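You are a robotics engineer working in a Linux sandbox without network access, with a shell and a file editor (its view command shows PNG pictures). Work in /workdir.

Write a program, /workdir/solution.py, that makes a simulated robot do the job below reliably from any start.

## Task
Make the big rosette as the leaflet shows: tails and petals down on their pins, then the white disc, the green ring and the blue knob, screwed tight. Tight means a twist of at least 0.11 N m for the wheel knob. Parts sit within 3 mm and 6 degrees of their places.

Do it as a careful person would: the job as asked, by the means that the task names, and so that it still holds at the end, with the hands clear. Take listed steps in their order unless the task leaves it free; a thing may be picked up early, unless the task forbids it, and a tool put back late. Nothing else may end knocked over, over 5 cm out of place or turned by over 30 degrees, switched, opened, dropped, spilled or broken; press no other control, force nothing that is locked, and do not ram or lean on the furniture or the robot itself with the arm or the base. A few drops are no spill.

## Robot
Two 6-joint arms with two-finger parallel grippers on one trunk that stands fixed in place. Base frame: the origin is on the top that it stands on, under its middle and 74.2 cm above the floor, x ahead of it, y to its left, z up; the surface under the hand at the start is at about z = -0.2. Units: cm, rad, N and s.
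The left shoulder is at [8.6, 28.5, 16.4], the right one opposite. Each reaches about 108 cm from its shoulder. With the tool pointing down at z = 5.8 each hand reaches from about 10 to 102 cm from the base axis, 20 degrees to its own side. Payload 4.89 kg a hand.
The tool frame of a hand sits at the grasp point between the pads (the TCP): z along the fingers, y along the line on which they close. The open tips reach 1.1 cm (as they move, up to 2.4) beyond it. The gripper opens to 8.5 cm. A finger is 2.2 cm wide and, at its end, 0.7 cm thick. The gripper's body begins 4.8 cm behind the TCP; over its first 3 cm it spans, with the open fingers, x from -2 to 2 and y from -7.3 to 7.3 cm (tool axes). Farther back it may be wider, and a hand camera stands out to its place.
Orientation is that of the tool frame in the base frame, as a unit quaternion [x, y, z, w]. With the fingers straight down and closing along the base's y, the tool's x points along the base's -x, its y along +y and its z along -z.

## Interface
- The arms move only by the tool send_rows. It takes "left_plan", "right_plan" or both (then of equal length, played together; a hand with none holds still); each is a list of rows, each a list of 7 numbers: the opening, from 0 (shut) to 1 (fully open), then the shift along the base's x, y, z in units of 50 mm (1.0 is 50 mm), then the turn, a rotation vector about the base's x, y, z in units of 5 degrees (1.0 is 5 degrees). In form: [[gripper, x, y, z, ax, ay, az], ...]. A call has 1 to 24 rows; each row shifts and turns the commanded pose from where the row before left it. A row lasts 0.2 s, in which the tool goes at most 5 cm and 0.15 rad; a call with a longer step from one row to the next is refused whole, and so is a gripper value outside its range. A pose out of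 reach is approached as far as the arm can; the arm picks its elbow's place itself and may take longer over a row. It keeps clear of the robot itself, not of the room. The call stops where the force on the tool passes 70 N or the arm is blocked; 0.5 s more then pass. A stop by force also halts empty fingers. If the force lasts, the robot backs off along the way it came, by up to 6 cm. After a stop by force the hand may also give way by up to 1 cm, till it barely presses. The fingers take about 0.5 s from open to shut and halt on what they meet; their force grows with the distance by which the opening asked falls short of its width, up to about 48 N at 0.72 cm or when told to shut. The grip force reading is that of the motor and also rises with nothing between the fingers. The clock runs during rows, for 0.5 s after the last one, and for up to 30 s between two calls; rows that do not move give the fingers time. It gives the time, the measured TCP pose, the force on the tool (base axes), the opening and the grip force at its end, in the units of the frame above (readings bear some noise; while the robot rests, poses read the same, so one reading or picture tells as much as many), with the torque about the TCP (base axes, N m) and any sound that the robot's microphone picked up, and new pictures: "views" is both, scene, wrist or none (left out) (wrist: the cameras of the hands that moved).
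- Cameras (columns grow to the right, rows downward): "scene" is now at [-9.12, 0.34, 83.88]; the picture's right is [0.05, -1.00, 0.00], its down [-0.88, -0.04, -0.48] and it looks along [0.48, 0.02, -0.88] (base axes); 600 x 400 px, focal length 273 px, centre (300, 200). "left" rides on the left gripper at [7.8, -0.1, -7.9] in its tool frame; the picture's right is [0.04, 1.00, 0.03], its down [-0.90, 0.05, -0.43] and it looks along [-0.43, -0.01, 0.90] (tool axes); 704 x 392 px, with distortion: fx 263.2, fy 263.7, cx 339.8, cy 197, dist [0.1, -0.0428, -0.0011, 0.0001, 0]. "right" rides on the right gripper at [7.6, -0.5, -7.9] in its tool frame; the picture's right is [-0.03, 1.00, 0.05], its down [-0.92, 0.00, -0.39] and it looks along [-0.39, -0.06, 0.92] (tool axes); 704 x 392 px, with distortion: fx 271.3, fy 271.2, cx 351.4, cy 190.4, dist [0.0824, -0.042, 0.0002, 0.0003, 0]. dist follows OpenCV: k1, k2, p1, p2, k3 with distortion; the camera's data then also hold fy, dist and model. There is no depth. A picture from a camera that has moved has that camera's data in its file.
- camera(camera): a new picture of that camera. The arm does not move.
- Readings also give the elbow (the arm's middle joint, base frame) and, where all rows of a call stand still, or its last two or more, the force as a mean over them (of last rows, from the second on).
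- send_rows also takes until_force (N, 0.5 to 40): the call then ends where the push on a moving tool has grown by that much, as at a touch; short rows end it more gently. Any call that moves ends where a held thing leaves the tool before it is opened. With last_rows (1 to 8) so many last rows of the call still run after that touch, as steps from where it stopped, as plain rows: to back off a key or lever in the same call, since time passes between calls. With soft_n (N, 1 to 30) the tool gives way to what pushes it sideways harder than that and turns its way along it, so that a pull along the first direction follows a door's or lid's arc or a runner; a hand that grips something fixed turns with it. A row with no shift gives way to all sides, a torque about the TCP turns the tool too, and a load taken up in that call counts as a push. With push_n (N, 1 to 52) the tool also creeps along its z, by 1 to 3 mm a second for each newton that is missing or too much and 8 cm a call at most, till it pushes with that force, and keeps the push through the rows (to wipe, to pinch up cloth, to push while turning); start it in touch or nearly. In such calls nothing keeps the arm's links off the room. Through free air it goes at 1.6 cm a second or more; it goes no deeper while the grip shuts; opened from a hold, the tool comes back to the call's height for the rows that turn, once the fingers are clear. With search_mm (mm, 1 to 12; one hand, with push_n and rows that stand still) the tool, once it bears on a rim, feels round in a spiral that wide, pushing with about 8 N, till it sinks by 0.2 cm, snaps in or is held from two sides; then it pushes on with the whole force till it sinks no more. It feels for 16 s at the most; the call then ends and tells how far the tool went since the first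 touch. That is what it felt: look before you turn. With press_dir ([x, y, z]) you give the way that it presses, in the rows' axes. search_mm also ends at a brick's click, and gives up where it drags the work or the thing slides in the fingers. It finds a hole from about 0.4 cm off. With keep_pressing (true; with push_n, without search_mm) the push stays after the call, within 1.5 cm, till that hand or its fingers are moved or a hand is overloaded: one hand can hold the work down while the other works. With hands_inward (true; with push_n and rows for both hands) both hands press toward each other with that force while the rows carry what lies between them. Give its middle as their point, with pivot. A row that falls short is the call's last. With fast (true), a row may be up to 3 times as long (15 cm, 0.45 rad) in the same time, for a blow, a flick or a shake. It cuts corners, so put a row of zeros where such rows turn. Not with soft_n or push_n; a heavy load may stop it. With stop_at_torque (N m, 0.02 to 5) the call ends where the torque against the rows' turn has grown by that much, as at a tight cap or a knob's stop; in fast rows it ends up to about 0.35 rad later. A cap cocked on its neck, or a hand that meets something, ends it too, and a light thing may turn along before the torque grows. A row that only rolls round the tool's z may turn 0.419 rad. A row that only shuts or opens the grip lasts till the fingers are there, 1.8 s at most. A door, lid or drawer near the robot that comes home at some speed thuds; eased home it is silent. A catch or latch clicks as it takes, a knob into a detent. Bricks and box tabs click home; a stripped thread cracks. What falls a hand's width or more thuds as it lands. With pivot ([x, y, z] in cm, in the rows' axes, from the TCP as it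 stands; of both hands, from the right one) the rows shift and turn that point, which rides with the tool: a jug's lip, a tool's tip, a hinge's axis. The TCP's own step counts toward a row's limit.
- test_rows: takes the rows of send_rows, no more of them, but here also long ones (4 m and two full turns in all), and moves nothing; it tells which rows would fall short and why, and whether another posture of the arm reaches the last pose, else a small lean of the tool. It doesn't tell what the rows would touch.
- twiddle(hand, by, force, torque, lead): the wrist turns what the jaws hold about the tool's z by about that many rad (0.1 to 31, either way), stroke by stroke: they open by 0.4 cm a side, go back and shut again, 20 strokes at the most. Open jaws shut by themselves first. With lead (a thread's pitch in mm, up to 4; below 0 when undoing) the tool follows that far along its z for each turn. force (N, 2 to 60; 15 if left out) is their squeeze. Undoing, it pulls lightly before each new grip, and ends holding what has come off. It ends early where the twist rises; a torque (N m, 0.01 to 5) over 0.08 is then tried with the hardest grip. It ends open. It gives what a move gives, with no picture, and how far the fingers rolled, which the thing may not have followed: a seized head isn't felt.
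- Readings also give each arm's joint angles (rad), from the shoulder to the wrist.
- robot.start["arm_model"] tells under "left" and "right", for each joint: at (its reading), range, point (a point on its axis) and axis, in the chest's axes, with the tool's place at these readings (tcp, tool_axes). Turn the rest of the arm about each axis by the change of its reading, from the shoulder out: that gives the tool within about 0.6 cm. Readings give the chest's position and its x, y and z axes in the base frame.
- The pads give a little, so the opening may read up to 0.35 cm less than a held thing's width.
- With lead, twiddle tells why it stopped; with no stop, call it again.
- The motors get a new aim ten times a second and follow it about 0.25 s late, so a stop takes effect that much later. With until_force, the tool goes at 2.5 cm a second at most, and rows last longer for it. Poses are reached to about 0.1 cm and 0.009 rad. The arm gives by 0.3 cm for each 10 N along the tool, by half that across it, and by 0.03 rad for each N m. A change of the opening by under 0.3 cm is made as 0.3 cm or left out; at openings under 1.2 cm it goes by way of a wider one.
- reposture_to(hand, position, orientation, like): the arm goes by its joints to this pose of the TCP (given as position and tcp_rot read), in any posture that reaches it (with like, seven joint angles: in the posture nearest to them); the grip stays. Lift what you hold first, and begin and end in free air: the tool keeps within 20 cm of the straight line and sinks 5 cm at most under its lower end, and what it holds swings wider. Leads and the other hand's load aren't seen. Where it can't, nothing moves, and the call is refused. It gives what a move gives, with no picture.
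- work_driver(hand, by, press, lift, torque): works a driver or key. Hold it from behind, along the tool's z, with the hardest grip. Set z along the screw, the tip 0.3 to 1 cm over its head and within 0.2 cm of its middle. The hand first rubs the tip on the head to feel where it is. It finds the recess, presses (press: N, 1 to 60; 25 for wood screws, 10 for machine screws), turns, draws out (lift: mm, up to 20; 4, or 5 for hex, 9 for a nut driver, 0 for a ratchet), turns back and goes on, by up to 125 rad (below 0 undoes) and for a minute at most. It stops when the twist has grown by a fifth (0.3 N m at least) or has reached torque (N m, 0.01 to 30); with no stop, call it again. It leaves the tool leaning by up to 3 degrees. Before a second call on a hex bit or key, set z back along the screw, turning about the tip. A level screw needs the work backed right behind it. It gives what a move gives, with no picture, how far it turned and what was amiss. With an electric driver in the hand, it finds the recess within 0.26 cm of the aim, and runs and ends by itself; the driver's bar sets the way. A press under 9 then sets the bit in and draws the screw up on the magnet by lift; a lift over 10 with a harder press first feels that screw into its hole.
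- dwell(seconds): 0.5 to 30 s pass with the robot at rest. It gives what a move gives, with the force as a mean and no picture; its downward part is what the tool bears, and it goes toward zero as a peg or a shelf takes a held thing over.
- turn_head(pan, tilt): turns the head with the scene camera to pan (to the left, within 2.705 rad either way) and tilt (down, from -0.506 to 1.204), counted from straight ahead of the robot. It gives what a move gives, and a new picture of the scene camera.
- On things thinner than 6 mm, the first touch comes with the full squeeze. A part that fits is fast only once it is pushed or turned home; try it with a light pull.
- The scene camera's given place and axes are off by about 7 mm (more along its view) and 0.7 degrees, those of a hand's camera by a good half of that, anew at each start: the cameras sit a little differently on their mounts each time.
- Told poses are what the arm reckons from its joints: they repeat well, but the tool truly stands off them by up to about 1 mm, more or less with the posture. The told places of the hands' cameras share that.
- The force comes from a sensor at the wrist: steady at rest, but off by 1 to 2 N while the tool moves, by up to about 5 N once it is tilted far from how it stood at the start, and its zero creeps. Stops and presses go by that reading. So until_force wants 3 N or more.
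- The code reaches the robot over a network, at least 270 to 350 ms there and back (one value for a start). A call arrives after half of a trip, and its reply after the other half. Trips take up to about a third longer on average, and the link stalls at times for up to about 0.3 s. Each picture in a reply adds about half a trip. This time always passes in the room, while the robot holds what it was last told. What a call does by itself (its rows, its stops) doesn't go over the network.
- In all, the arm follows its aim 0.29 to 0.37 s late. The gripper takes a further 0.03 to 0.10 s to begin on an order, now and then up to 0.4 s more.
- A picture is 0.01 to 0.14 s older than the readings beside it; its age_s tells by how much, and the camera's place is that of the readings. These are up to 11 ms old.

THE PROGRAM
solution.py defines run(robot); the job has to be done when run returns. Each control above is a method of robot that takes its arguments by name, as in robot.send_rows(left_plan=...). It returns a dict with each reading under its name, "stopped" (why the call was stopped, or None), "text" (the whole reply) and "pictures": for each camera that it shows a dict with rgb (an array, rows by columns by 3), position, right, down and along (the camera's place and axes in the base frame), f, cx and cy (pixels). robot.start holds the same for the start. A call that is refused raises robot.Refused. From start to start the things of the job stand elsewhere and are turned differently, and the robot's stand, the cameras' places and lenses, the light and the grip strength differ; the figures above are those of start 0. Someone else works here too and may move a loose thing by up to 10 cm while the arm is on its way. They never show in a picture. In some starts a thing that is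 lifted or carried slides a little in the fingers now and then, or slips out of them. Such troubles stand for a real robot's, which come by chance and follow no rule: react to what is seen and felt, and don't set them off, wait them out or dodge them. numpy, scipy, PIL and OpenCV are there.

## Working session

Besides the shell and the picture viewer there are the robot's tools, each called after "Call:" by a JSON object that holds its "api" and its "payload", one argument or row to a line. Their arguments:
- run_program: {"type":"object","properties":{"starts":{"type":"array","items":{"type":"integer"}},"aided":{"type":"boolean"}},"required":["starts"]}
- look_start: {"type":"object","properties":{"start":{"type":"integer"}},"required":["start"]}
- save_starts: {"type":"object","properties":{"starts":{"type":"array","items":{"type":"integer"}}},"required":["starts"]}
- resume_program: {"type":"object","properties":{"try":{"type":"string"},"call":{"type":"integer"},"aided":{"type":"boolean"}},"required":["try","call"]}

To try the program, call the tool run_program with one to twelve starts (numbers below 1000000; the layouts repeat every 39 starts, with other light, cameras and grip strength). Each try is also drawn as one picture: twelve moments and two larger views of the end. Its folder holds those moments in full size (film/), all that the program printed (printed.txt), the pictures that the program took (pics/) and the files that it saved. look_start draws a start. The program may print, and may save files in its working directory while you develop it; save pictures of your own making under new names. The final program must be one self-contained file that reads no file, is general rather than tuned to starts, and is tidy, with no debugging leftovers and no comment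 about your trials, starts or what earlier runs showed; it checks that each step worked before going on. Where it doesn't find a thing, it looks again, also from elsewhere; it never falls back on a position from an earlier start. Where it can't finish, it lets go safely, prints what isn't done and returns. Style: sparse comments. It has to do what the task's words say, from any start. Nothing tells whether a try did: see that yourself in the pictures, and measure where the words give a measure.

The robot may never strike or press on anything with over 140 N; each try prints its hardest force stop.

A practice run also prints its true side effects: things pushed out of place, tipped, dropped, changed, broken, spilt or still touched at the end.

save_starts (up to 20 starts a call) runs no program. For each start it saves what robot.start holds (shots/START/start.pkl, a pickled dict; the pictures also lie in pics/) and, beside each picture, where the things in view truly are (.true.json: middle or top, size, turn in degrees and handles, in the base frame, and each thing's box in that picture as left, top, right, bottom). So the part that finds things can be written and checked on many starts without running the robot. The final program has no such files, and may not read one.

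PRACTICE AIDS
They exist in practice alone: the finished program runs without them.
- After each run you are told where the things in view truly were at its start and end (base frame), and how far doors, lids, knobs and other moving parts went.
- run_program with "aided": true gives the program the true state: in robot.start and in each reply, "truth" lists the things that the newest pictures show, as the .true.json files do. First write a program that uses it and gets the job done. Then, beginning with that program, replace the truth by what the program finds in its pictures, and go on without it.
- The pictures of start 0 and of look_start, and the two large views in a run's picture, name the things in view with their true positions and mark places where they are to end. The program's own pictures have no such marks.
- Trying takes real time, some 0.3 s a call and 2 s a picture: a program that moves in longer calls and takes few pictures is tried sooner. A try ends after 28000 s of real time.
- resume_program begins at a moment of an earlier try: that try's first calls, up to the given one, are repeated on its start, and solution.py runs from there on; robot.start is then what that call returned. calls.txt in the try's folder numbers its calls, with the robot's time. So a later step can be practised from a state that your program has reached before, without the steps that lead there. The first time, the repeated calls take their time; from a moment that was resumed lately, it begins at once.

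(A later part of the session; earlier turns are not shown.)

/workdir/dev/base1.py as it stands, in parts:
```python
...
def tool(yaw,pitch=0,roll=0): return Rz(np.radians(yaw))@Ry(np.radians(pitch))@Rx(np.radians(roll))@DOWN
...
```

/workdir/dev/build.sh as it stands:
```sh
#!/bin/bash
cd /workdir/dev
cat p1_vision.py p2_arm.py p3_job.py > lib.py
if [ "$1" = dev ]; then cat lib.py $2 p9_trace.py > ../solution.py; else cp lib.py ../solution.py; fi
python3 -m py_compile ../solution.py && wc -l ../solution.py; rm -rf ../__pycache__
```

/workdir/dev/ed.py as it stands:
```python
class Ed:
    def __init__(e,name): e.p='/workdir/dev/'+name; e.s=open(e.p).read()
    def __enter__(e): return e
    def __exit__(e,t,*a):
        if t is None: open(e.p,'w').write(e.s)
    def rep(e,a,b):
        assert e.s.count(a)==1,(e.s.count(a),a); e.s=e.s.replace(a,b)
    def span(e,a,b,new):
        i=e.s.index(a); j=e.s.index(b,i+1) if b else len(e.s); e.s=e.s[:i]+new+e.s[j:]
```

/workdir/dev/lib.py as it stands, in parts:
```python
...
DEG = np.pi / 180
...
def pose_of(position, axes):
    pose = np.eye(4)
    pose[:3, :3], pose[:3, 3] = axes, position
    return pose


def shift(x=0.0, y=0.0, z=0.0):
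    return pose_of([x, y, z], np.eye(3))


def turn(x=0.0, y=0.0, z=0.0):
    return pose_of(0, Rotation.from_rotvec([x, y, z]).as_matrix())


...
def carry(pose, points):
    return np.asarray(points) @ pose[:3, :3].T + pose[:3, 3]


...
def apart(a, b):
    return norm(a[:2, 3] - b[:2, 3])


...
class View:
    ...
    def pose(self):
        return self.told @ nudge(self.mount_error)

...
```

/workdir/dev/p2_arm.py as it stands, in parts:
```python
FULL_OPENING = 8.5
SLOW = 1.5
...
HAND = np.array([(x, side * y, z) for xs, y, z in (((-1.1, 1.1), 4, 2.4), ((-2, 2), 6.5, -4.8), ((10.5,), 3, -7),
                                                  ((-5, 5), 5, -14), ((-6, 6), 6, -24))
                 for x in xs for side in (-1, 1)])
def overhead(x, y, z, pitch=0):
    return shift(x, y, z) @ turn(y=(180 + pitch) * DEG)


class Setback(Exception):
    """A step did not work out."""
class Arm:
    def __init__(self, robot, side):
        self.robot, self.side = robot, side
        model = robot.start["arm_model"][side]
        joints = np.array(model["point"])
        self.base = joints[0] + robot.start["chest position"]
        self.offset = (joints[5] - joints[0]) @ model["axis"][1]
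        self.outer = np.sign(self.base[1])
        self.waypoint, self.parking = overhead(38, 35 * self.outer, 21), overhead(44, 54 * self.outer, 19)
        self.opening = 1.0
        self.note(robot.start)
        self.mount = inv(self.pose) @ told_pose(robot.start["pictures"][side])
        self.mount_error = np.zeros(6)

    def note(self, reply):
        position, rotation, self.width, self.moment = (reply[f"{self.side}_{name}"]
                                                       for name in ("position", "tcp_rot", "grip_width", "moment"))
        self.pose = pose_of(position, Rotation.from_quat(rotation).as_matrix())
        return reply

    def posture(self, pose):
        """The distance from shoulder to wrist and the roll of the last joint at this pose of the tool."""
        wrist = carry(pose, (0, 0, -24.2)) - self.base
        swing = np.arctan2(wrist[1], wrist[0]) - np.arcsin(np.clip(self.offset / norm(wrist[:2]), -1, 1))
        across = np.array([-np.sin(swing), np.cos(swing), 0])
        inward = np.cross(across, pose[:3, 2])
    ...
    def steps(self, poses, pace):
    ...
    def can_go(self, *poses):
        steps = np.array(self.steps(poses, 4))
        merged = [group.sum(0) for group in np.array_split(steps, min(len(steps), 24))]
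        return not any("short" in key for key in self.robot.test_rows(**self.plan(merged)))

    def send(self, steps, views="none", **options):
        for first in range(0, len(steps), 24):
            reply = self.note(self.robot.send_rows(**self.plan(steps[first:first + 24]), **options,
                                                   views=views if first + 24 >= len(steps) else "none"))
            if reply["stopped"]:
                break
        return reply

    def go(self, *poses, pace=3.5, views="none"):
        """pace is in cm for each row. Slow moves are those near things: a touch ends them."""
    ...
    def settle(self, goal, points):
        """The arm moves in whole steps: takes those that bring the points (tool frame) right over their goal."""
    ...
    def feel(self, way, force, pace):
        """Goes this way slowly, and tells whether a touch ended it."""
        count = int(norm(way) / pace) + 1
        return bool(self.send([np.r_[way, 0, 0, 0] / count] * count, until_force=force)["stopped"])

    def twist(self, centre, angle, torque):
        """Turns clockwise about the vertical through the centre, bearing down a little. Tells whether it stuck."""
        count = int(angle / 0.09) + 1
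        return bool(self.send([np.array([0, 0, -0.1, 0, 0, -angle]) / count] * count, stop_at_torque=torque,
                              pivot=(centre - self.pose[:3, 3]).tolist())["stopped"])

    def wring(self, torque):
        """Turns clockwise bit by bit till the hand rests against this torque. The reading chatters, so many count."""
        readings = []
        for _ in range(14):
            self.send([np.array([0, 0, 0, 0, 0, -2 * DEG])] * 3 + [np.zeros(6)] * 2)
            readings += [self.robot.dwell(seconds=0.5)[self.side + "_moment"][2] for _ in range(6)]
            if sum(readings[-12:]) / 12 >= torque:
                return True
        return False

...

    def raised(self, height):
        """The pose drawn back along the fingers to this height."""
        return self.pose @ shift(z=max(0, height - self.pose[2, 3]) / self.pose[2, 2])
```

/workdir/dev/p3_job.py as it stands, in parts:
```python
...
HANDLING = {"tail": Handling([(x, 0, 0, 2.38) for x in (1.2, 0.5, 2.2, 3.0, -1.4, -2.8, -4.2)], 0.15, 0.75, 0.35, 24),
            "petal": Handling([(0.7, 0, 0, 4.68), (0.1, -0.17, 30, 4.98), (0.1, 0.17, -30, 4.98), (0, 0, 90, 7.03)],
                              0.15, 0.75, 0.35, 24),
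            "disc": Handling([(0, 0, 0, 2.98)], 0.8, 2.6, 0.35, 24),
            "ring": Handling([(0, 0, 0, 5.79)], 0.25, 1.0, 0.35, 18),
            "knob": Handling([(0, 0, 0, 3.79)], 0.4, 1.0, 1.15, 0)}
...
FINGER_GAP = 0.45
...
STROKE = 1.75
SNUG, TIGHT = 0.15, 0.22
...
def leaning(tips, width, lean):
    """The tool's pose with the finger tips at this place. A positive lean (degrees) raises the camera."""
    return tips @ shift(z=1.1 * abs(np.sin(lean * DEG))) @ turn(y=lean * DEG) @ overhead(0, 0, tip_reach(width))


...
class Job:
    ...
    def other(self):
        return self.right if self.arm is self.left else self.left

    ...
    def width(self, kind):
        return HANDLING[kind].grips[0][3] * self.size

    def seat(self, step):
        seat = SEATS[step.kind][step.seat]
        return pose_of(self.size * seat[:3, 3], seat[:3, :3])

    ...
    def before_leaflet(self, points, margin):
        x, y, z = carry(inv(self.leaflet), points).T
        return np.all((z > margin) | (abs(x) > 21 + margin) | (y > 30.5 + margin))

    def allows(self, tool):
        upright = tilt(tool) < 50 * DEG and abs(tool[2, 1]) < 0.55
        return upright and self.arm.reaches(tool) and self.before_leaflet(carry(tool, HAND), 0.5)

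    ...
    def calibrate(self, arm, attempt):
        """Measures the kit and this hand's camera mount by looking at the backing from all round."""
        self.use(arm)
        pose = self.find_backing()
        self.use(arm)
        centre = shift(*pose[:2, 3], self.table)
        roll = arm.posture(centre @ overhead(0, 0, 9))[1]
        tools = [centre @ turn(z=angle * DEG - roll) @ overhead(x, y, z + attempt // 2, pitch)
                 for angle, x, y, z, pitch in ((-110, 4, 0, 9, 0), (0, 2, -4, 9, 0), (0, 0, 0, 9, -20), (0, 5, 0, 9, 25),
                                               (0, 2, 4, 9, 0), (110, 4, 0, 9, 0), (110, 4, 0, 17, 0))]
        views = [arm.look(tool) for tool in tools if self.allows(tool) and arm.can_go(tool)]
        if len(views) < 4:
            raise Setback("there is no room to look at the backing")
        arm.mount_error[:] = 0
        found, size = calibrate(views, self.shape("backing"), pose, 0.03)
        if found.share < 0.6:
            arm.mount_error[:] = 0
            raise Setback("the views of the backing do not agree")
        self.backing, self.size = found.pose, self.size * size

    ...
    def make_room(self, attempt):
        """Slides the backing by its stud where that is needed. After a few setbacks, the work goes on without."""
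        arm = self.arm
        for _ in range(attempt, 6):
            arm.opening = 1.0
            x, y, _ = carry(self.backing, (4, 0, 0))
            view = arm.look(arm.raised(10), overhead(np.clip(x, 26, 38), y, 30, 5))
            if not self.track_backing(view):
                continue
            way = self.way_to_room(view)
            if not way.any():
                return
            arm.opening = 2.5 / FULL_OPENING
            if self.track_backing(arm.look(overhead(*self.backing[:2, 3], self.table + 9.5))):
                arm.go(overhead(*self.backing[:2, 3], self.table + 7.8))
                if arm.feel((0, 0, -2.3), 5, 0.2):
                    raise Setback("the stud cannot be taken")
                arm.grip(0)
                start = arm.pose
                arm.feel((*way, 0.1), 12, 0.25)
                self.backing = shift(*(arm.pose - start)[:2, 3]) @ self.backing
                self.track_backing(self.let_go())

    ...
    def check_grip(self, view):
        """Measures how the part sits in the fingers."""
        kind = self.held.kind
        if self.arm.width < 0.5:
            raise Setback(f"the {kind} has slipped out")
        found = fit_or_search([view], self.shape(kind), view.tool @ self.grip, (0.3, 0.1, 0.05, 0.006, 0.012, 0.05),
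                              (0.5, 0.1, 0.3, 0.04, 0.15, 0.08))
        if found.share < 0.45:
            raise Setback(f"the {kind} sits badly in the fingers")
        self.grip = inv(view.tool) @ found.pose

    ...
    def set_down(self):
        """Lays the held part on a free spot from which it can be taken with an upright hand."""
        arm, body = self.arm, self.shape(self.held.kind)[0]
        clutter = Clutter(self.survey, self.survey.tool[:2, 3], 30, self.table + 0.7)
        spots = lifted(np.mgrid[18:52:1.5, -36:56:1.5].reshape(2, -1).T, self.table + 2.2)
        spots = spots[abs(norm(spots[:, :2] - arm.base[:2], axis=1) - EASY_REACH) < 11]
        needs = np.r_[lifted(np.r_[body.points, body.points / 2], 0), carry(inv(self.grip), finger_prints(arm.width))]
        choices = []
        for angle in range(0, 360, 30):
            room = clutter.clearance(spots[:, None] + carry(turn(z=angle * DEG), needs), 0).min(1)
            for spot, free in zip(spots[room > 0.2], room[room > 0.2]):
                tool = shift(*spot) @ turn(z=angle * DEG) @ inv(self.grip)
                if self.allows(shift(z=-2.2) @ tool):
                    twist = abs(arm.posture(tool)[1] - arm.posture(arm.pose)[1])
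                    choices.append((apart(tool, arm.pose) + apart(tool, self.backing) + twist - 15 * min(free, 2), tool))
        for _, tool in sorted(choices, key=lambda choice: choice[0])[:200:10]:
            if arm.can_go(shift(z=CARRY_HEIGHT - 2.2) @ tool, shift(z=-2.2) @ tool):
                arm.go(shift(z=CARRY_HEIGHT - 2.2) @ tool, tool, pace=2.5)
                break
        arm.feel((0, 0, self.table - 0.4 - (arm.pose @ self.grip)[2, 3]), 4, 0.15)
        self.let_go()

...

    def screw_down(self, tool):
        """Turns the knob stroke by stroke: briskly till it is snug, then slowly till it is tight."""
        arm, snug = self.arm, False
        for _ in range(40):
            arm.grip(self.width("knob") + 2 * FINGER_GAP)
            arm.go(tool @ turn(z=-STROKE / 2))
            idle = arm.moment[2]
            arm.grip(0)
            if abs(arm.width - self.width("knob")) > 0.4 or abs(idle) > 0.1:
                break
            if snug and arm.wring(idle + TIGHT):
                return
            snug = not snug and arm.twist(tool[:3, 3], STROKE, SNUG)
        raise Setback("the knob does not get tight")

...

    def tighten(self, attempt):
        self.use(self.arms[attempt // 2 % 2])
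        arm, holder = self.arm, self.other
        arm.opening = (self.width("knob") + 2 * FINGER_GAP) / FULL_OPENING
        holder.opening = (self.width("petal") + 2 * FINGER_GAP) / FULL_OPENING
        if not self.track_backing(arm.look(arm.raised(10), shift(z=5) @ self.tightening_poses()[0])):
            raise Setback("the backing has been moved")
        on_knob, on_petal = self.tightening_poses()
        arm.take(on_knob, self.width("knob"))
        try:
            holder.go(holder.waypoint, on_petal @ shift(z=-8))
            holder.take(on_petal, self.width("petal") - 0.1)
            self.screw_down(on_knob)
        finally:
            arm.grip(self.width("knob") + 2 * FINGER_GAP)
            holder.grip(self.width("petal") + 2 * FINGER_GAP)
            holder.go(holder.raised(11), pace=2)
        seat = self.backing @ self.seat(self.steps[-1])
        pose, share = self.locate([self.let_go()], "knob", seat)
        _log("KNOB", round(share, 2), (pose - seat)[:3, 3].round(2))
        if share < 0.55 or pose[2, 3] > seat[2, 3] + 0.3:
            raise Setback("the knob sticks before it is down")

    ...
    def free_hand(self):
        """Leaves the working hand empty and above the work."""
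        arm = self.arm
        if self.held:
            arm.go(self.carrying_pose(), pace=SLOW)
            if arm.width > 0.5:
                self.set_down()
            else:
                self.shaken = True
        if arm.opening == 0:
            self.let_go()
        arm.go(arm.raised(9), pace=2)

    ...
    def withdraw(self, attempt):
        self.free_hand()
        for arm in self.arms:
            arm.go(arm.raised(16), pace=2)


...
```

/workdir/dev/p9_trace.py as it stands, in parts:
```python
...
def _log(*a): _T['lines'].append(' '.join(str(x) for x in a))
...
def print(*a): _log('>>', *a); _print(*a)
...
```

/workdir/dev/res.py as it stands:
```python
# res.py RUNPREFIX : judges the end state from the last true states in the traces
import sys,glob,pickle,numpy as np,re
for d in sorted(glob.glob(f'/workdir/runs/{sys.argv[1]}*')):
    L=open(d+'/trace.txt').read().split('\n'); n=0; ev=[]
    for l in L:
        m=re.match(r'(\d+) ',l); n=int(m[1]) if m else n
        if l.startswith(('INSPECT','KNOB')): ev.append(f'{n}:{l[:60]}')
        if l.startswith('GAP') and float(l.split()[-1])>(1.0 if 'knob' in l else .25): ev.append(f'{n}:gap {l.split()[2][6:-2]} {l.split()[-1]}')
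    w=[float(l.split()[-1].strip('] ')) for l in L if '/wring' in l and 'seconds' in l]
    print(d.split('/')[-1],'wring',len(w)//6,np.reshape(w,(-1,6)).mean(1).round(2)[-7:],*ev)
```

View /workdir/runs/033_start18/film.png

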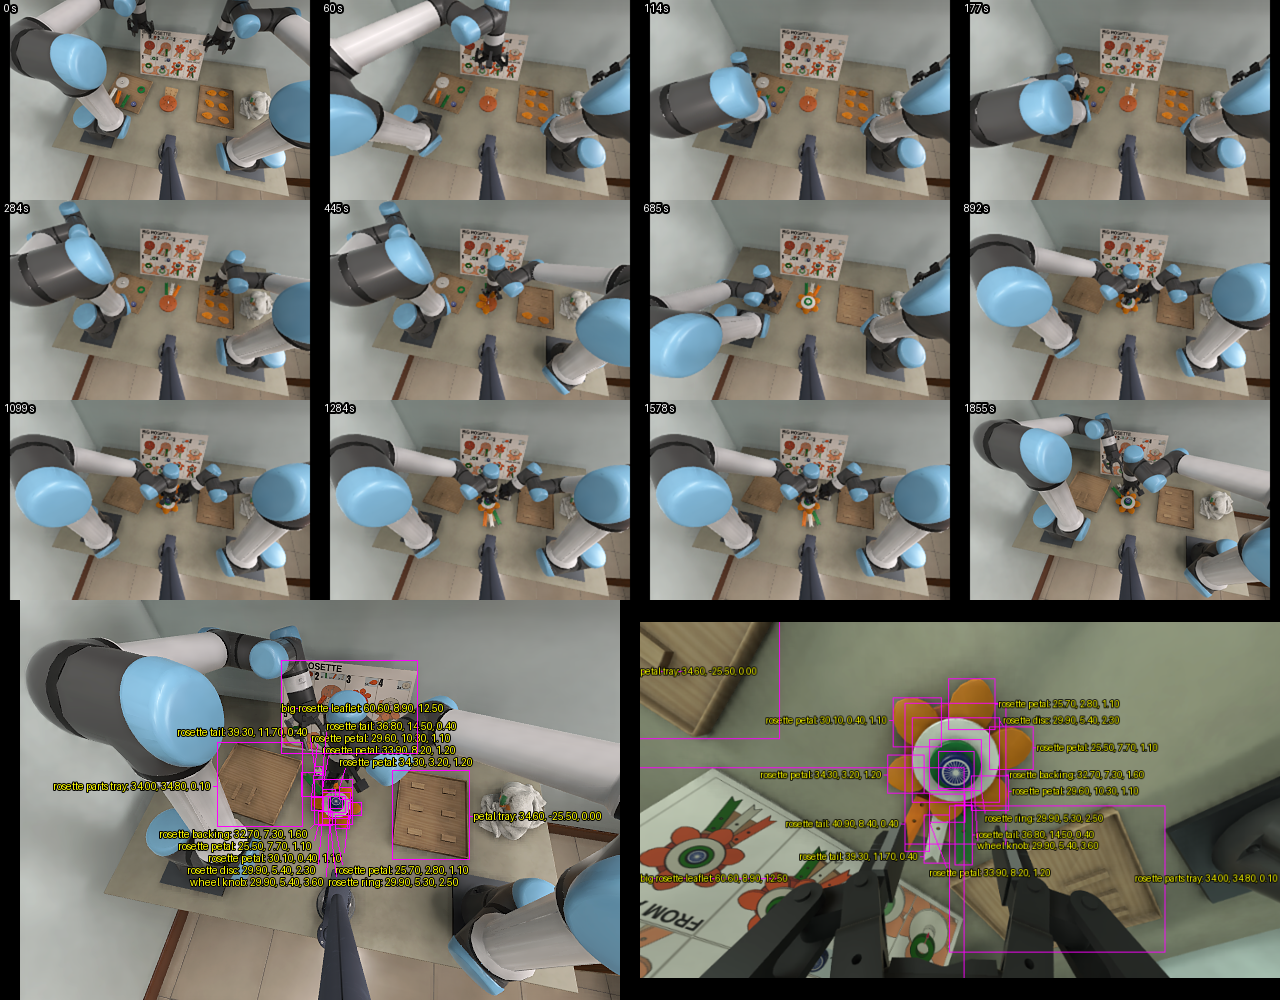

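```bash
cd /workdir/dev; python3 - <<'E'
from ed import Ed
with Ed('p2_arm.py') as e:
    e.rep("        self.opening = 1.0\n","        self.opening, self.squeezing = 1.0, False\n")
    e.rep('''        self.pose = pose_of(position, Rotation.from_quat(rotation).as_matrix())
        return reply
''','''        self.pose = pose_of(position, Rotation.from_quat(rotation).as_matrix())
        self.reply = reply
        return reply

    @property
    def holds(self):
        return self.squeezing and self.width > self.opening * FULL_OPENING + 0.45
''')
    e.span('    def wring(self, torque):','    def raised(self, height):','''    def wring(self):
        """Turns clockwise a little and tells the torque at rest. The reading chatters, so several count."""
        self.send([np.array([0, 0, 0, 0, 0, -2 * DEG])] * 3 + [np.zeros(6)] * 2)
        return np.mean([self.note(self.robot.dwell(seconds=0.5))[self.side + "_moment"][2] for _ in range(6)])

    def grip(self, width, squeezing=False):
        self.opening, self.squeezing = float(np.clip(width / FULL_OPENING, 0, 1)), squeezing
        self.send([np.zeros(6)] * 3)

    def squeeze(self, width):
        """Grips a thing of this width with full force. Fingers that miss it do not shut, as they would press down."""
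        self.grip(width - 1.3, True)
        if abs(self.width - width) > 0.4:
            raise Setback("the fingers have missed")

    def take(self, goal, width):
        self.go(goal @ shift(z=-1.8), pace=SLOW)
        self.settle(goal @ shift(z=-1.8), [(0, 0, 2)])
        self.feel(goal[:3, 3] - self.pose[:3, 3], 4, 0.2)
        if self.pose[2, 3] > goal[2, 3] + 0.3:
            raise Setback("something is in the way of the fingers")
        self.squeeze(width)

''')
with Ed('p3_job.py') as e:
    e.rep('''                arm.grip(0)
                start = arm.pose''','''                arm.squeeze(0.7)
                start = arm.pose''')
    e.rep("        if self.arm.width < 0.5:\n","        if not self.arm.holds:\n")
    e.rep("            if arm.width > 0.5:\n","            if arm.holds:\n")
    e.rep("        if arm.opening == 0:\n","        if arm.squeezing:\n")
    e.span('    def screw_down(self, tool):','    def tighten(self, attempt):','''    def check_hold(self):
        self.other.note(self.arm.reply)
        if not self.other.holds:
            raise Setback("the holding hand has slipped")

    def wring_to(self, torque):
        readings = [0.0]
        while len(readings) < 15 and np.mean(readings[-2:]) < torque:
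            readings.append(self.arm.wring())
            self.check_hold()
        return np.mean(readings[-2:]) >= torque

    def screw_down(self, tool):
        """Turns the knob stroke by stroke: briskly till it is snug, then slowly till it is tight."""
        arm, snug = self.arm, False
        for _ in range(40):
            arm.grip(self.width("knob") + 2 * FINGER_GAP)
            arm.go(tool @ turn(z=-STROKE / 2))
            self.check_hold()
            idle = arm.moment[2]
            if abs(idle) > 0.1:
                break
            arm.squeeze(self.width("knob"))
            if snug and self.wring_to(idle + TIGHT):
                return
            snug = not snug and arm.twist(tool[:3, 3], STROKE, SNUG)
        raise Setback("the knob does not get tight")

    def tightening_poses(self):
        """The working hand on the knob. The other one leans away, and reaches deep round a petal clear of the tails."""
        knob = self.backing @ self.seat(self.steps[-1]) @ shift(z=HANDLING["knob"].height)
        petals = [self.backing @ self.seat(step) for step in self.steps if step.kind == "petal" and step.seat]
        for petal in sorted(petals, key=lambda petal: self.arm.outer * petal[1, 3])[:3]:
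            on_knob = leaning(pose_of(knob[:3, 3], petal[:3, :3]), self.width("knob"), 0)
            on_petal = leaning(petal @ shift(self.size, 0, -0.6) @ turn(z=np.pi), self.width("petal"), -36)
            if (all(self.allows(on_knob @ turn(z=end * STROKE / 2)) for end in (-1, 1))
                    and self.before_leaflet(carry(on_petal @ shift(z=-10), HAND), 1)
                    and self.other.can_go(self.other.waypoint, on_petal @ shift(z=-10), on_petal)):
                return on_knob, on_petal
        raise Setback("the rosette cannot be held still")

''')
E
grep -n "grip(0)\|opening == 0\|width [<>] 0.5" p2_arm.py p3_job.py; sed -i 's/arm.grip(0)/arm.grip(arm.width - 1.6, True)/' p4_drop.py; ./build.sh dev; grep -h "tighten r\|tighten/take/grip r" ../runs/029_*/trace.txt | cut -c1-120 | grep grip
```

```text
1352 ../solution.py
330 t806 tighten/take/grip r  p [37.67, 10.65, 3.09] w 4.51 F [-0.4, -2.0, 3.2] M [0.16, -0.07, 0.07] 
336 t882 tighten/take/grip r  p [33.42, 3.37, 3.46] w 4.28 F [-4.2, 0.5, 0.6] M [-0.06, -0.5, -0.36] 
320 t826 tighten/take/grip r  p [35.12, -3.59, 3.46] w 4.47 F [0.1, -1.9, 0.6] M [0.2, 0.01, -0.12] 
339 t847 tighten/take/grip r  p [30.55, 1.44, 3.31] w 4.2 F [-1.0, 0.7, 1.1] M [-0.15, -0.06, -0.07] 
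360 t927 tighten/take/grip r  p [36.64, 7.54, 3.0] w 4.25 F [-1.5, 2.5, 0.1] M [-0.27, -0.18, -0.12] 
305 t755 tighten/take/grip r  p [36.46, 0.44, 3.34] w 4.22 F [-1.2, 0.0, 6.6] M [-0.04, -0.11, -0.03] 
```

Call:
{"api": "run_program", "payload": {
  "starts": [18,19,16,12],
  "aided": true
}}

```text
start 18: the program ran to its end; ended at 1187 s after 481 calls; force stops 0; side effects: none; picture: runs/034_start18/film.png
truly, at the start (base frame, cm): rosette backing middle [33.2, 5.0, 1.6], turned 87.0 degrees; rosette petal middle [26.1, -20.2, 0.9], turned -91.0 degrees; rosette petal middle [25.2, -30.2, 0.9], turned -105.0 degrees; rosette petal middle [35.0, -21.2, 0.9], turned -125.0 degrees; rosette petal middle [33.9, -29.9, 0.9], turned 59.0 degrees; rosette petal middle [43.0, -22.3, 0.9], turned -82.0 degrees; rosette petal middle [43.9, -30.0, 0.9], turned 95.0 degrees; rosette tail middle [27.2, 38.7, 0.9], turned -174.0 degrees; rosette tail middle [28.8, 43.3, 0.9], turned 172.0 degrees; rosette tail middle [25.9, 33.2, 0.9], turned -10.0 degrees; rosette disc middle [39.9, 40.0, 0.5], turned 82.0 degrees; rosette ring middle [36.5, 25.2, 0.2], turned 71.0 degrees; wheel knob middle [24.8, 27.2, 0.4], turned 161.0 degrees; big rosette leaflet middle [60.6, 8.9, 12.5], turned -88.0 degrees; petal tray middle [34.6, -25.5, 0.0], turned -91.0 degrees; rosette parts tray middle [33.4, 33.4, 0.1], turned -98.0 degrees
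truly, at the end (base frame, cm): rosette backing middle [33.6, 5.0, 1.6], turned 84.0 degrees; rosette petal middle [32.3, 1.0, 1.2], turned -62.0 degrees; rosette petal middle [35.2, 4.8, 1.2], turned -6.0 degrees; rosette petal middle [33.2, 9.3, 1.2], turned 53.0 degrees; rosette petal middle [27.3, 1.4, 1.2], turned -126.0 degrees; rosette petal middle [28.3, 9.9, 1.2], turned 113.0 degrees; rosette petal middle [25.4, 5.9, 1.2], turned 174.0 degrees; rosette tail middle [40.6, 0.5, 0.4], turned -21.0 degrees; rosette tail middle [41.6, 4.2, 0.4], turned -7.0 degrees; rosette tail middle [41.4, 7.9, 0.4], turned 8.0 degrees; rosette disc middle [30.2, 5.4, 2.3], turned -28.0 degrees; rosette ring middle [30.2, 5.4, 2.5], turned -81.0 degrees; wheel knob middle [30.3, 5.4, 3.7], turned -50.0 degrees; petal tray middle [34.6, -25.5, 0.0], turned -91.0 degrees; big rosette leaflet middle [60.6, 8.9, 12.5], turned -88.0 degrees; rosette parts tray middle [33.4, 33.5, 0.1], turned -98.0 degrees
@ 271 the knob has been moved
calls 481 cpu 24

start 19: the program ran to its end; ended at 1116 s after 444 calls; force stops 0; side effects: none; picture: runs/034_start19/film.png
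truly, at the start (base frame, cm): rosette backing middle [37.7, 10.0, 1.5], turned -175.0 degrees; rosette petal middle [33.6, -20.9, 0.6], turned -82.0 degrees; rosette petal middle [34.6, -30.6, 0.6], turned -78.0 degrees; rosette petal middle [40.9, -17.3, 0.6], turned 124.0 degrees; rosette petal middle [42.6, -29.0, 0.6], turned -78.0 degrees; rosette petal middle [49.2, -19.7, 0.6], turned 45.0 degrees; rosette petal middle [51.5, -28.4, 0.6], turned 74.0 degrees; rosette tail middle [29.8, 45.6, 0.7], turned 175.0 degrees; rosette tail middle [29.3, 39.9, 0.7], turned 175.0 degrees; rosette tail middle [28.8, 34.3, 0.7], turned 175.0 degrees; rosette disc middle [43.7, 38.1, 0.4], turned 43.0 degrees; rosette ring middle [43.2, 27.6, 0.1], turned -137.0 degrees; wheel knob middle [26.3, 25.1, 0.3], turned 167.0 degrees; petal tray middle [41.6, -23.9, -0.2], turned -78.0 degrees; big rosette leaflet middle [64.0, 8.7, 12.4], turned -88.0 degrees; rosette parts tray middle [35.2, 35.5, -0.1], turned -95.0 degrees
truly, at the end (base frame, cm): rosette backing middle [38.1, 6.0, 1.5], turned -178.0 degrees; rosette petal middle [33.9, 5.0, 1.0], turned 150.0 degrees; rosette petal middle [42.4, 5.1, 1.0], turned 31.0 degrees; rosette petal middle [38.1, 7.4, 1.0], turned 89.0 degrees; rosette petal middle [38.4, -2.3, 1.0], turned -85.0 degrees; rosette petal middle [34.0, 0.0, 1.0], turned -148.0 degrees; rosette petal middle [42.5, 0.2, 1.0], turned -29.0 degrees; rosette tail middle [41.6, 13.5, 0.3], turned 77.0 degrees; rosette tail middle [37.8, 13.9, 0.3], turned 93.0 degrees; rosette tail middle [34.2, 13.3, 0.3], turned 106.0 degrees; rosette disc middle [38.1, 2.6, 2.2], turned -77.0 degrees; rosette ring middle [38.1, 2.5, 2.4], turned 115.0 degrees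; wheel knob middle [38.2, 2.6, 3.5], turned 119.0 degrees; petal tray middle [41.6, -23.9, -0.2], turned -78.0 degrees; big rosette leaflet middle [64.0, 8.7, 12.4], turned -88.0 degrees; white t-shirt middle [43.5, -48.0, 2.3], its own corners (two of the hem, then the upper outer ends) [[35.6, -48.7, -0.7], [42.8, -47.6, -0.7], [48.8, -57.6, -0.8], [37.8, -40.4, -0.8]], the middle of its top edge [52.0, -50.0, -0.4], 20% lying open
calls 444 cpu 22

start 16: the program ran to its end; ended at 1106 s after 434 calls; force stops 0; side effects: none; picture: runs/034_start16/film.png
truly, at the start (base frame, cm): rosette backing middle [31.8, 3.4, 2.0], turned 26.0 degrees; rosette petal middle [28.5, -22.5, 1.1], turned -95.0 degrees; rosette petal middle [28.5, -34.7, 1.1], turned -94.0 degrees; rosette petal middle [36.8, -23.2, 1.1], turned -95.0 degrees; rosette petal middle [35.9, -32.9, 1.1], turned -124.0 degrees; rosette petal middle [44.8, -23.1, 1.1], turned 103.0 degrees; rosette petal middle [45.1, -34.1, 1.1], turned 88.0 degrees; rosette tail middle [34.6, 39.2, 1.1], turned 167.0 degrees; rosette tail middle [33.3, 33.7, 1.1], turned 167.0 degrees; rosette tail middle [32.1, 28.2, 1.1], turned 167.0 degrees; rosette disc middle [45.1, 31.5, 0.8], turned -12.0 degrees; rosette ring middle [41.9, 21.4, 0.5], turned 144.0 degrees; wheel knob middle [29.9, 18.8, 0.7], turned 37.0 degrees; big rosette leaflet middle [64.0, -0.5, 12.8], turned -96.0 degrees; petal tray middle [36.4, -29.1, 0.3], turned -95.0 degrees; rosette parts tray middle [38.7, 28.5, 0.3], turned -103.0 degrees
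truly, at the end (base frame, cm): rosette backing middle [31.9, 3.2, 2.0], turned 23.0 degrees; rosette petal middle [35.5, 5.8, 1.5], turned -7.0 degrees; rosette petal middle [32.5, 1.7, 1.5], turned -68.0 degrees; rosette petal middle [28.5, 11.1, 1.5], turned 112.0 degrees; rosette petal middle [33.6, 10.4, 1.5], turned 52.0 degrees; rosette petal middle [25.4, 7.1, 1.5], turned 173.0 degrees; rosette petal middle [27.5, 2.3, 1.5], turned -123.0 degrees; rosette tail middle [31.4, -5.5, 0.7], turned -81.0 degrees; rosette tail middle [35.1, -4.4, 0.7], turned -67.0 degrees; rosette tail middle [38.4, -2.4, 0.7], turned -53.0 degrees; rosette disc middle [30.4, 6.4, 2.7], turned -107.0 degrees; rosette ring middle [30.4, 6.4, 2.9], turned 59.0 degrees; wheel knob middle [30.5, 6.4, 4.1], turned 107.0 degrees; rosette parts tray middle [38.7, 28.5, 0.3], turned -103.0 degrees; petal tray middle [36.4, -29.1, 0.3], turned -95.0 degrees; big rosette leaflet middle [64.0, -0.5, 12.8], turned -96.0 degrees
calls 434 cpu 22

start 12: the program ran to its end; ended at 1209 s after 480 calls; force stops 0; side effects: none; picture: runs/034_start12/film.png
truly, at the start (base frame, cm): rosette backing middle [29.1, -2.0, 2.0], turned -19.0 degrees; rosette petal middle [27.8, -25.5, 1.1], turned -68.0 degrees; rosette petal middle [26.4, -38.2, 1.1], turned 157.0 degrees; rosette petal middle [37.7, -26.9, 1.1], turned -88.0 degrees; rosette petal middle [36.3, -37.2, 1.1], turned -87.0 degrees; rosette petal middle [44.9, -26.3, 1.1], turned -66.0 degrees; rosette petal middle [45.4, -37.9, 1.1], turned 45.0 degrees; rosette tail middle [36.2, 28.3, 1.2], turned -34.0 degrees; rosette tail middle [39.9, 33.4, 1.2], turned 160.0 degrees; rosette tail middle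 [40.5, 39.8, 1.2], turned 162.0 degrees; rosette disc middle [52.8, 29.4, 0.9], turned -150.0 degrees; rosette ring middle [48.1, 15.8, 0.5], turned 86.0 degrees; wheel knob middle [24.0, 22.4, 0.2], turned -172.0 degrees; big rosette leaflet middle [65.6, -1.2, 12.8], turned -95.0 degrees; rosette parts tray middle [44.9, 27.2, 0.3], turned -110.0 degrees; petal tray middle [36.5, -30.8, 0.3], turned -93.0 degrees
truly, at the end (base frame, cm): rosette backing middle [29.1, -0.9, 2.0], turned -22.0 degrees; rosette petal middle [27.3, 6.5, 1.5], turned 127.0 degrees; rosette petal middle [28.4, -2.4, 1.5], turned -114.0 degrees; rosette petal middle [33.7, -1.6, 1.5], turned -48.0 degrees; rosette petal middle [35.6, 3.1, 1.5], turned 8.0 degrees; rosette petal middle [32.4, 7.2, 1.5], turned 68.0 degrees; rosette petal middle [25.2, 1.7, 1.5], turned -173.0 degrees; rosette tail middle [22.5, -6.7, 0.7], turned -126.0 degrees; rosette tail middle [25.9, -8.7, 0.7], turned -112.0 degrees; rosette tail middle [29.7, -9.7, 0.7], turned -99.0 degrees; rosette disc middle [30.4, 2.4, 2.7], turned 106.0 degrees; rosette ring middle [30.4, 2.5, 3.0], turned -71.0 degrees; wheel knob middle [30.4, 2.4, 4.2], turned 139.0 degrees; petal tray middle [36.5, -30.8, 0.3], turned -93.0 degrees; big rosette leaflet middle [65.6, -1.2, 12.8], turned -95.0 degrees; rosette parts tray middle [44.9, 27.2, 0.3], turned -110.0 degrees
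calls 480 cpu 23
```

```bash
cd /workdir/dev; python3 res.py 034; for d in ../runs/034_*; do grep -h "tighten/take/[fg].* r \|tighten/grip r" $d/trace.txt | cut -c1-150; done
```

```text
034_start12 wring 11 [-0.11  0.09 -0.01  0.12  0.21  0.2   0.27] 221:gap petal 0.3 477:KNOB 0.98 [ 0.06  0.22 -0.11]
034_start16 wring 6 [0.06 0.07 0.11 0.14 0.24 0.28] 431:KNOB 0.98 [ 0.17 -0.1  -0.01]
034_start18 wring 9 [0.12 0.17 0.08 0.14 0.24 0.18 0.31] 478:KNOB 0.98 [ 0.16  0.02 -0.12]
034_start19 wring 8 [0.08 0.11 0.13 0.14 0.17 0.24 0.24] 441:KNOB 0.98 [ 0.29 -0.02 -0.04]
295 t762 tighten/take/feel r {'until_force': 4} p [35.32, -3.54, 2.91] w 5.4 F [0.3, -2.1, 0.6] M [0.2, 0.03, -0.12] 
474 t1196 tighten/grip r  p [35.32, -3.58, 2.93] w 5.47 F [0.1, -1.4, 0.7] M [0.12, 0.0, -0.09] 
284 t719 tighten/take/feel r {'until_force': 4} p [26.29, 0.42, 2.91] w 5.28 F [0.2, -2.8, 2.7] M [0.15, 0.19, 0.16] 
428 t1094 tighten/grip r  p [26.29, 0.4, 2.9] w 5.36 F [-0.2, -2.7, 2.7] M [0.16, 0.12, 0.11] 
306 t762 tighten/take/feel r {'until_force': 4} p [33.3, -1.06, 2.6] w 5.12 F [1.7, 0.0, 0.5] M [0.04, 0.22, 0.13] 
475 t1175 tighten/grip r  p [33.38, -1.17, 2.79] w 5.33 F [0.6, 0.4, 0.4] M [0.03, 0.1, 0.07] 
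296 t758 tighten/take/feel r {'until_force': 4} p [38.55, -4.55, 2.47] w 5.11 F [0.3, -1.2, 0.3] M [0.09, -0.01, -0.01] 
438 t1103 tighten/grip r  p [38.61, -4.56, 2.49] w 5.28 F [0.1, -0.9, 0.8] M [0.02, -0.04, -0.03] 
```

```bash
cd /workdir/dev; sed -i '/_log(/d' p3_job.py; cat >> p9_trace.py <<'E'
_gap, _is = Job.gap, Job.is_seated
def _gap2(j, step, pose):
    g = _gap(j, step, pose)
    if _sys._getframe(1).f_code.co_name == 'lower_onto_seat': _log('GAP', step, round(g, 2))
    return g
def _is2(j, step, view):
    ok = _is(j, step, view)
    if not ok and _sys._getframe(1).f_code.co_name == 'inspect': _log('INSPECT', step)
    return ok
Job.gap, Job.is_seated = _gap2, _is2
E
./build.sh; awk 'length>120{print FILENAME": "FNR": "length": "$0}' p1_vision.py p2_arm.py p3_job.py; python3 - <<'E'
import ast,re,collections
s=open('/workdir/solution.py').read(); t=ast.parse(s)
words=collections.Counter(re.findall(r'\w+',s))
for n in ast.walk(t):
    if isinstance(n,(ast.FunctionDef,ast.ClassDef)) and words[n.name]<2: print('unused def',n.name)
    if isinstance(n,ast.Attribute) and isinstance(n.ctx,ast.Store) and not any(isinstance(m,ast.Attribute) and m.attr==n.attr and isinstance(m.ctx,ast.Load) for m in ast.walk(t)): print('unused attr',n.attr)
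    if isinstance(n,ast.FunctionDef):
        st={m.id for m in ast.walk(n) if isinstance(m,ast.Name) and isinstance(m.ctx,ast.Store)}|{a.arg for a in n.args.args}
        ld={m.id for m in ast.walk(n) if isinstance(m,ast.Name) and isinstance(m.ctx,ast.Load)}
        if st-ld-{'_','self'}: print(n.name,st-ld)
for n in t.body:
    if isinstance(n,ast.Assign):
        for m in ast.walk(n.targets[0]):
            if isinstance(m,ast.Name) and words[m.id]<2: print('unused',m.id)
E
sed -n '/def next_step/,$p' p3_job.py
```

```text
1271 ../solution.py
p2_arm.py: 64: 129:         least = min(27, *(norm(pose[:2, 3] - self.base[:2]) + bulge * gone for pose, gone in ((start, share), (end, 1 - share))))
p3_job.py: 183: 121:                  for angle, x, y, z, pitch in ((-110, 4, 0, 9, 0), (0, 2, -4, 9, 0), (0, 0, 0, 9, -20), (0, 5, 0, 9, 25),
p3_job.py: 426: 121:                     choices.append((apart(tool, arm.pose) + apart(tool, self.backing) + twist - 15 * min(free, 2), tool))
withdraw {'attempt'}
    def next_step(self):
        """Where a part is hemmed in on its tray, its neighbours go first. What covers a seat has to come off."""
        due = self.due()
        failures = sum(not self.is_near_work(prints[0]) for prints in self.failed_picks)
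        covering = [step for step in self.steps[-4:]
                    if step in self.done and self.seat(step)[2, 3] > self.seat(due[0])[2, 3]]
        return covering[-1] if covering else due[failures // 2 % len(due)]

    def add_part(self, attempt):
        step = self.next_step()
        if attempt % 6 == 5 and step in self.left_at and abs(self.left_at[step][1, 3]) < CROSS_REACH:
            self.use(self.other)
        pose, view = self.find(step)
        if self.shaken:
            self.inspect(solids(self.shape(step.kind), pose))
            self.shaken = attempt > 0
        if step in self.done or apart(pose, self.backing @ self.seat(step)) > 1 or not self.is_seated(step, view):
            grasp = self.choose_grasp(step, pose, view)
            failures = sum(norm(prints.mean(0) - pose[:3, 3]) < 5 for prints in self.failed_picks)
            if failures >= 3 and pose[2, 3] < self.table + 1.2 and self.is_near_work(pose[:3, 3]):
                self.drag_clear(step, pose, view, grasp)
                raise Setback(f"the {step.kind} is hemmed in")
            self.pick(step, pose, view, grasp)
            hid_petals = step.kind == "disc" and apart(pose, self.backing) < 12
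            if not grasp.direct or step not in self.due() or hid_petals:
                raise Setback(f"the {step.kind} has to be laid aside first")
            self.put_on(step)
        self.done.append(step)

    def check_hold(self):
        self.other.note(self.arm.reply)
        if not self.other.holds:
            raise Setback("the holding hand has slipped")

    def wring_to(self, torque):
        readings = [0.0]
        while len(readings) < 15 and np.mean(readings[-2:]) < torque:
            readings.append(self.arm.wring())
            self.check_hold()
        return np.mean(readings[-2:]) >= torque

    def screw_down(self, tool):
        """Turns the knob stroke by stroke: briskly till it is snug, then slowly till it is tight."""
        arm, snug = self.arm, False
        for _ in range(40):
            arm.grip(self.width("knob") + 2 * FINGER_GAP)
            arm.go(tool @ turn(z=-STROKE / 2))
            self.check_hold()
            idle = arm.moment[2]
            if abs(idle) > 0.1:
                break
            arm.squeeze(self.width("knob"))
            if snug and self.wring_to(idle + TIGHT):
                return
            snug = not snug and arm.twist(tool[:3, 3], STROKE, SNUG)
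        raise Setback("the knob does not get tight")

    def tightening_poses(self):
        """The working hand on the knob. The other one leans away, and reaches deep round a petal clear of the tails."""
        knob = self.backing @ self.seat(self.steps[-1]) @ shift(z=HANDLING["knob"].height)
        petals = [self.backing @ self.seat(step) for step in self.steps if step.kind == "petal" and step.seat]
        for petal in sorted(petals, key=lambda petal: self.arm.outer * petal[1, 3])[:3]:
            on_knob = leaning(pose_of(knob[:3, 3], petal[:3, :3]), self.width("knob"), 0)
            on_petal = leaning(petal @ shift(self.size, 0, -0.6) @ turn(z=np.pi), self.width("petal"), -36)
            if (all(self.allows(on_knob @ turn(z=end * STROKE / 2)) for end in (-1, 1))
                    and self.before_leaflet(carry(on_petal @ shift(z=-10), HAND), 1)
                    and self.other.can_go(self.other.waypoint, on_petal @ shift(z=-10), on_petal)):
                return on_knob, on_petal
        raise Setback("the rosette cannot be held still")

    def tighten(self, attempt):
        self.use(self.arms[attempt // 2 % 2])
        arm, holder = self.arm, self.other
        arm.opening = (self.width("knob") + 2 * FINGER_GAP) / FULL_OPENING
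        holder.opening = (self.width("petal") + 2 * FINGER_GAP) / FULL_OPENING
        if not self.track_backing(arm.look(arm.raised(10), shift(z=5) @ self.tightening_poses()[0])):
            raise Setback("the backing has been moved")
        on_knob, on_petal = self.tightening_poses()
        arm.take(on_knob, self.width("knob"))
        try:
            holder.go(holder.waypoint, on_petal @ shift(z=-8))
            holder.take(on_petal, self.width("petal") - 0.1)
            self.screw_down(on_knob)
        finally:
            arm.grip(self.width("knob") + 2 * FINGER_GAP)
            holder.grip(self.width("petal") + 2 * FINGER_GAP)
            holder.go(holder.raised(11), pace=2)
        seat = self.backing @ self.seat(self.steps[-1])
        pose, share = self.locate([self.let_go()], "knob", seat)
        if share < 0.55 or pose[2, 3] > seat[2, 3] + 0.3:
            raise Setback("the knob sticks before it is down")

    # The course of the job

    def free_hand(self):
        """Leaves the working hand empty and above the work."""
        arm = self.arm
        if self.held:
            arm.go(self.carrying_pose(), pace=SLOW)
            if arm.holds:
                self.set_down()
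            else:
                self.shaken = True
        if arm.squeezing:
            self.let_go()
        arm.go(arm.raised(9), pace=2)

    def persist(self, action, *arguments):
        for attempt in range(TRIES):
            try:
                if attempt:
                    self.free_hand()
                return action(*arguments, attempt)
            except (Setback, self.robot.Refused):
                if attempt == TRIES - 1:
                    raise

    def run(self):
        for arm in self.arms:
            arm.go(shift(min(0, 36 - arm.pose[0, 3]), 0, 1) @ arm.pose)
        self.persist(self.read_leaflet)
        self.persist(self.calibrate, self.right)
        self.persist(self.calibrate, self.left)
        self.persist(self.make_room)
        for _ in range(3 * len(self.steps)):
            self.persist(self.add_part)
            if self.steps[-1] in self.done:
                self.persist(self.tighten)
                self.tight = True
                break
        if self.missing():
            raise Setback("parts have come off again")

    def withdraw(self, attempt):
        self.free_hand()
        for arm in self.arms:
            arm.go(arm.raised(16), pace=2)


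def run(robot):
    job = Job(robot)
    try:
        job.run()
    except (Setback, robot.Refused) as setback:
        left = [f"{step.colour} {step.kind}" for step in job.missing()] if job.steps else ["all parts"]
        left += [] if job.tight else ["tightening the knob"]
        print(f"Not done: {', '.join(left)}. Reason: {setback}.")
    try:
        job.persist(job.withdraw)
    except (Setback, robot.Refused) as setback:
        print(f"The hands are not clear: {setback}.")
```

```bash
cd /workdir/dev; python3 - <<'E'
from ed import Ed
with Ed('p2_arm.py') as e:
    e.rep('''        least = min(27, *(norm(pose[:2, 3] - self.base[:2]) + bulge * gone for pose, gone in ((start, share), (end, 1 - share))))
''','''        first, last = (norm(pose[:2, 3] - self.base[:2]) for pose in (start, end))
        least = min(27, first + bulge * share, last + bulge * (1 - share))
''')
with Ed('p3_job.py') as e:
    e.rep('''        tools = [centre @ turn(z=angle * DEG - roll) @ overhead(x, y, z + attempt // 2, pitch)
                 for angle, x, y, z, pitch in ((-110, 4, 0, 9, 0), (0, 2, -4, 9, 0), (0, 0, 0, 9, -20), (0, 5, 0, 9, 25),
                                               (0, 2, 4, 9, 0), (110, 4, 0, 9, 0), (110, 4, 0, 17, 0))]
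''','''        places = [(-110, 4, 0, 9, 0), (0, 2, -4, 9, 0), (0, 0, 0, 9, -20), (0, 5, 0, 9, 25), (0, 2, 4, 9, 0),
                  (110, 4, 0, 9, 0), (110, 4, 0, 17, 0)]
        tools = [centre @ turn(z=angle * DEG - roll) @ overhead(x, y, z + attempt // 2, pitch)
                 for angle, x, y, z, pitch in places]
''')
    e.rep('''                    twist = abs(arm.posture(tool)[1] - arm.posture(arm.pose)[1])
                    choices.append((apart(tool, arm.pose) + apart(tool, self.backing) + twist - 15 * min(free, 2), tool))
''','''                    twist = abs(arm.posture(tool)[1] - arm.posture(arm.pose)[1])
                    way = apart(tool, arm.pose) + apart(tool, self.backing)
                    choices.append((way + twist - 15 * min(free, 2), tool))
''')
    e.rep("    def withdraw(self, attempt):","    def withdraw(self, _attempt):")
E
./build.sh dev
```

```text
1362 ../solution.py
```

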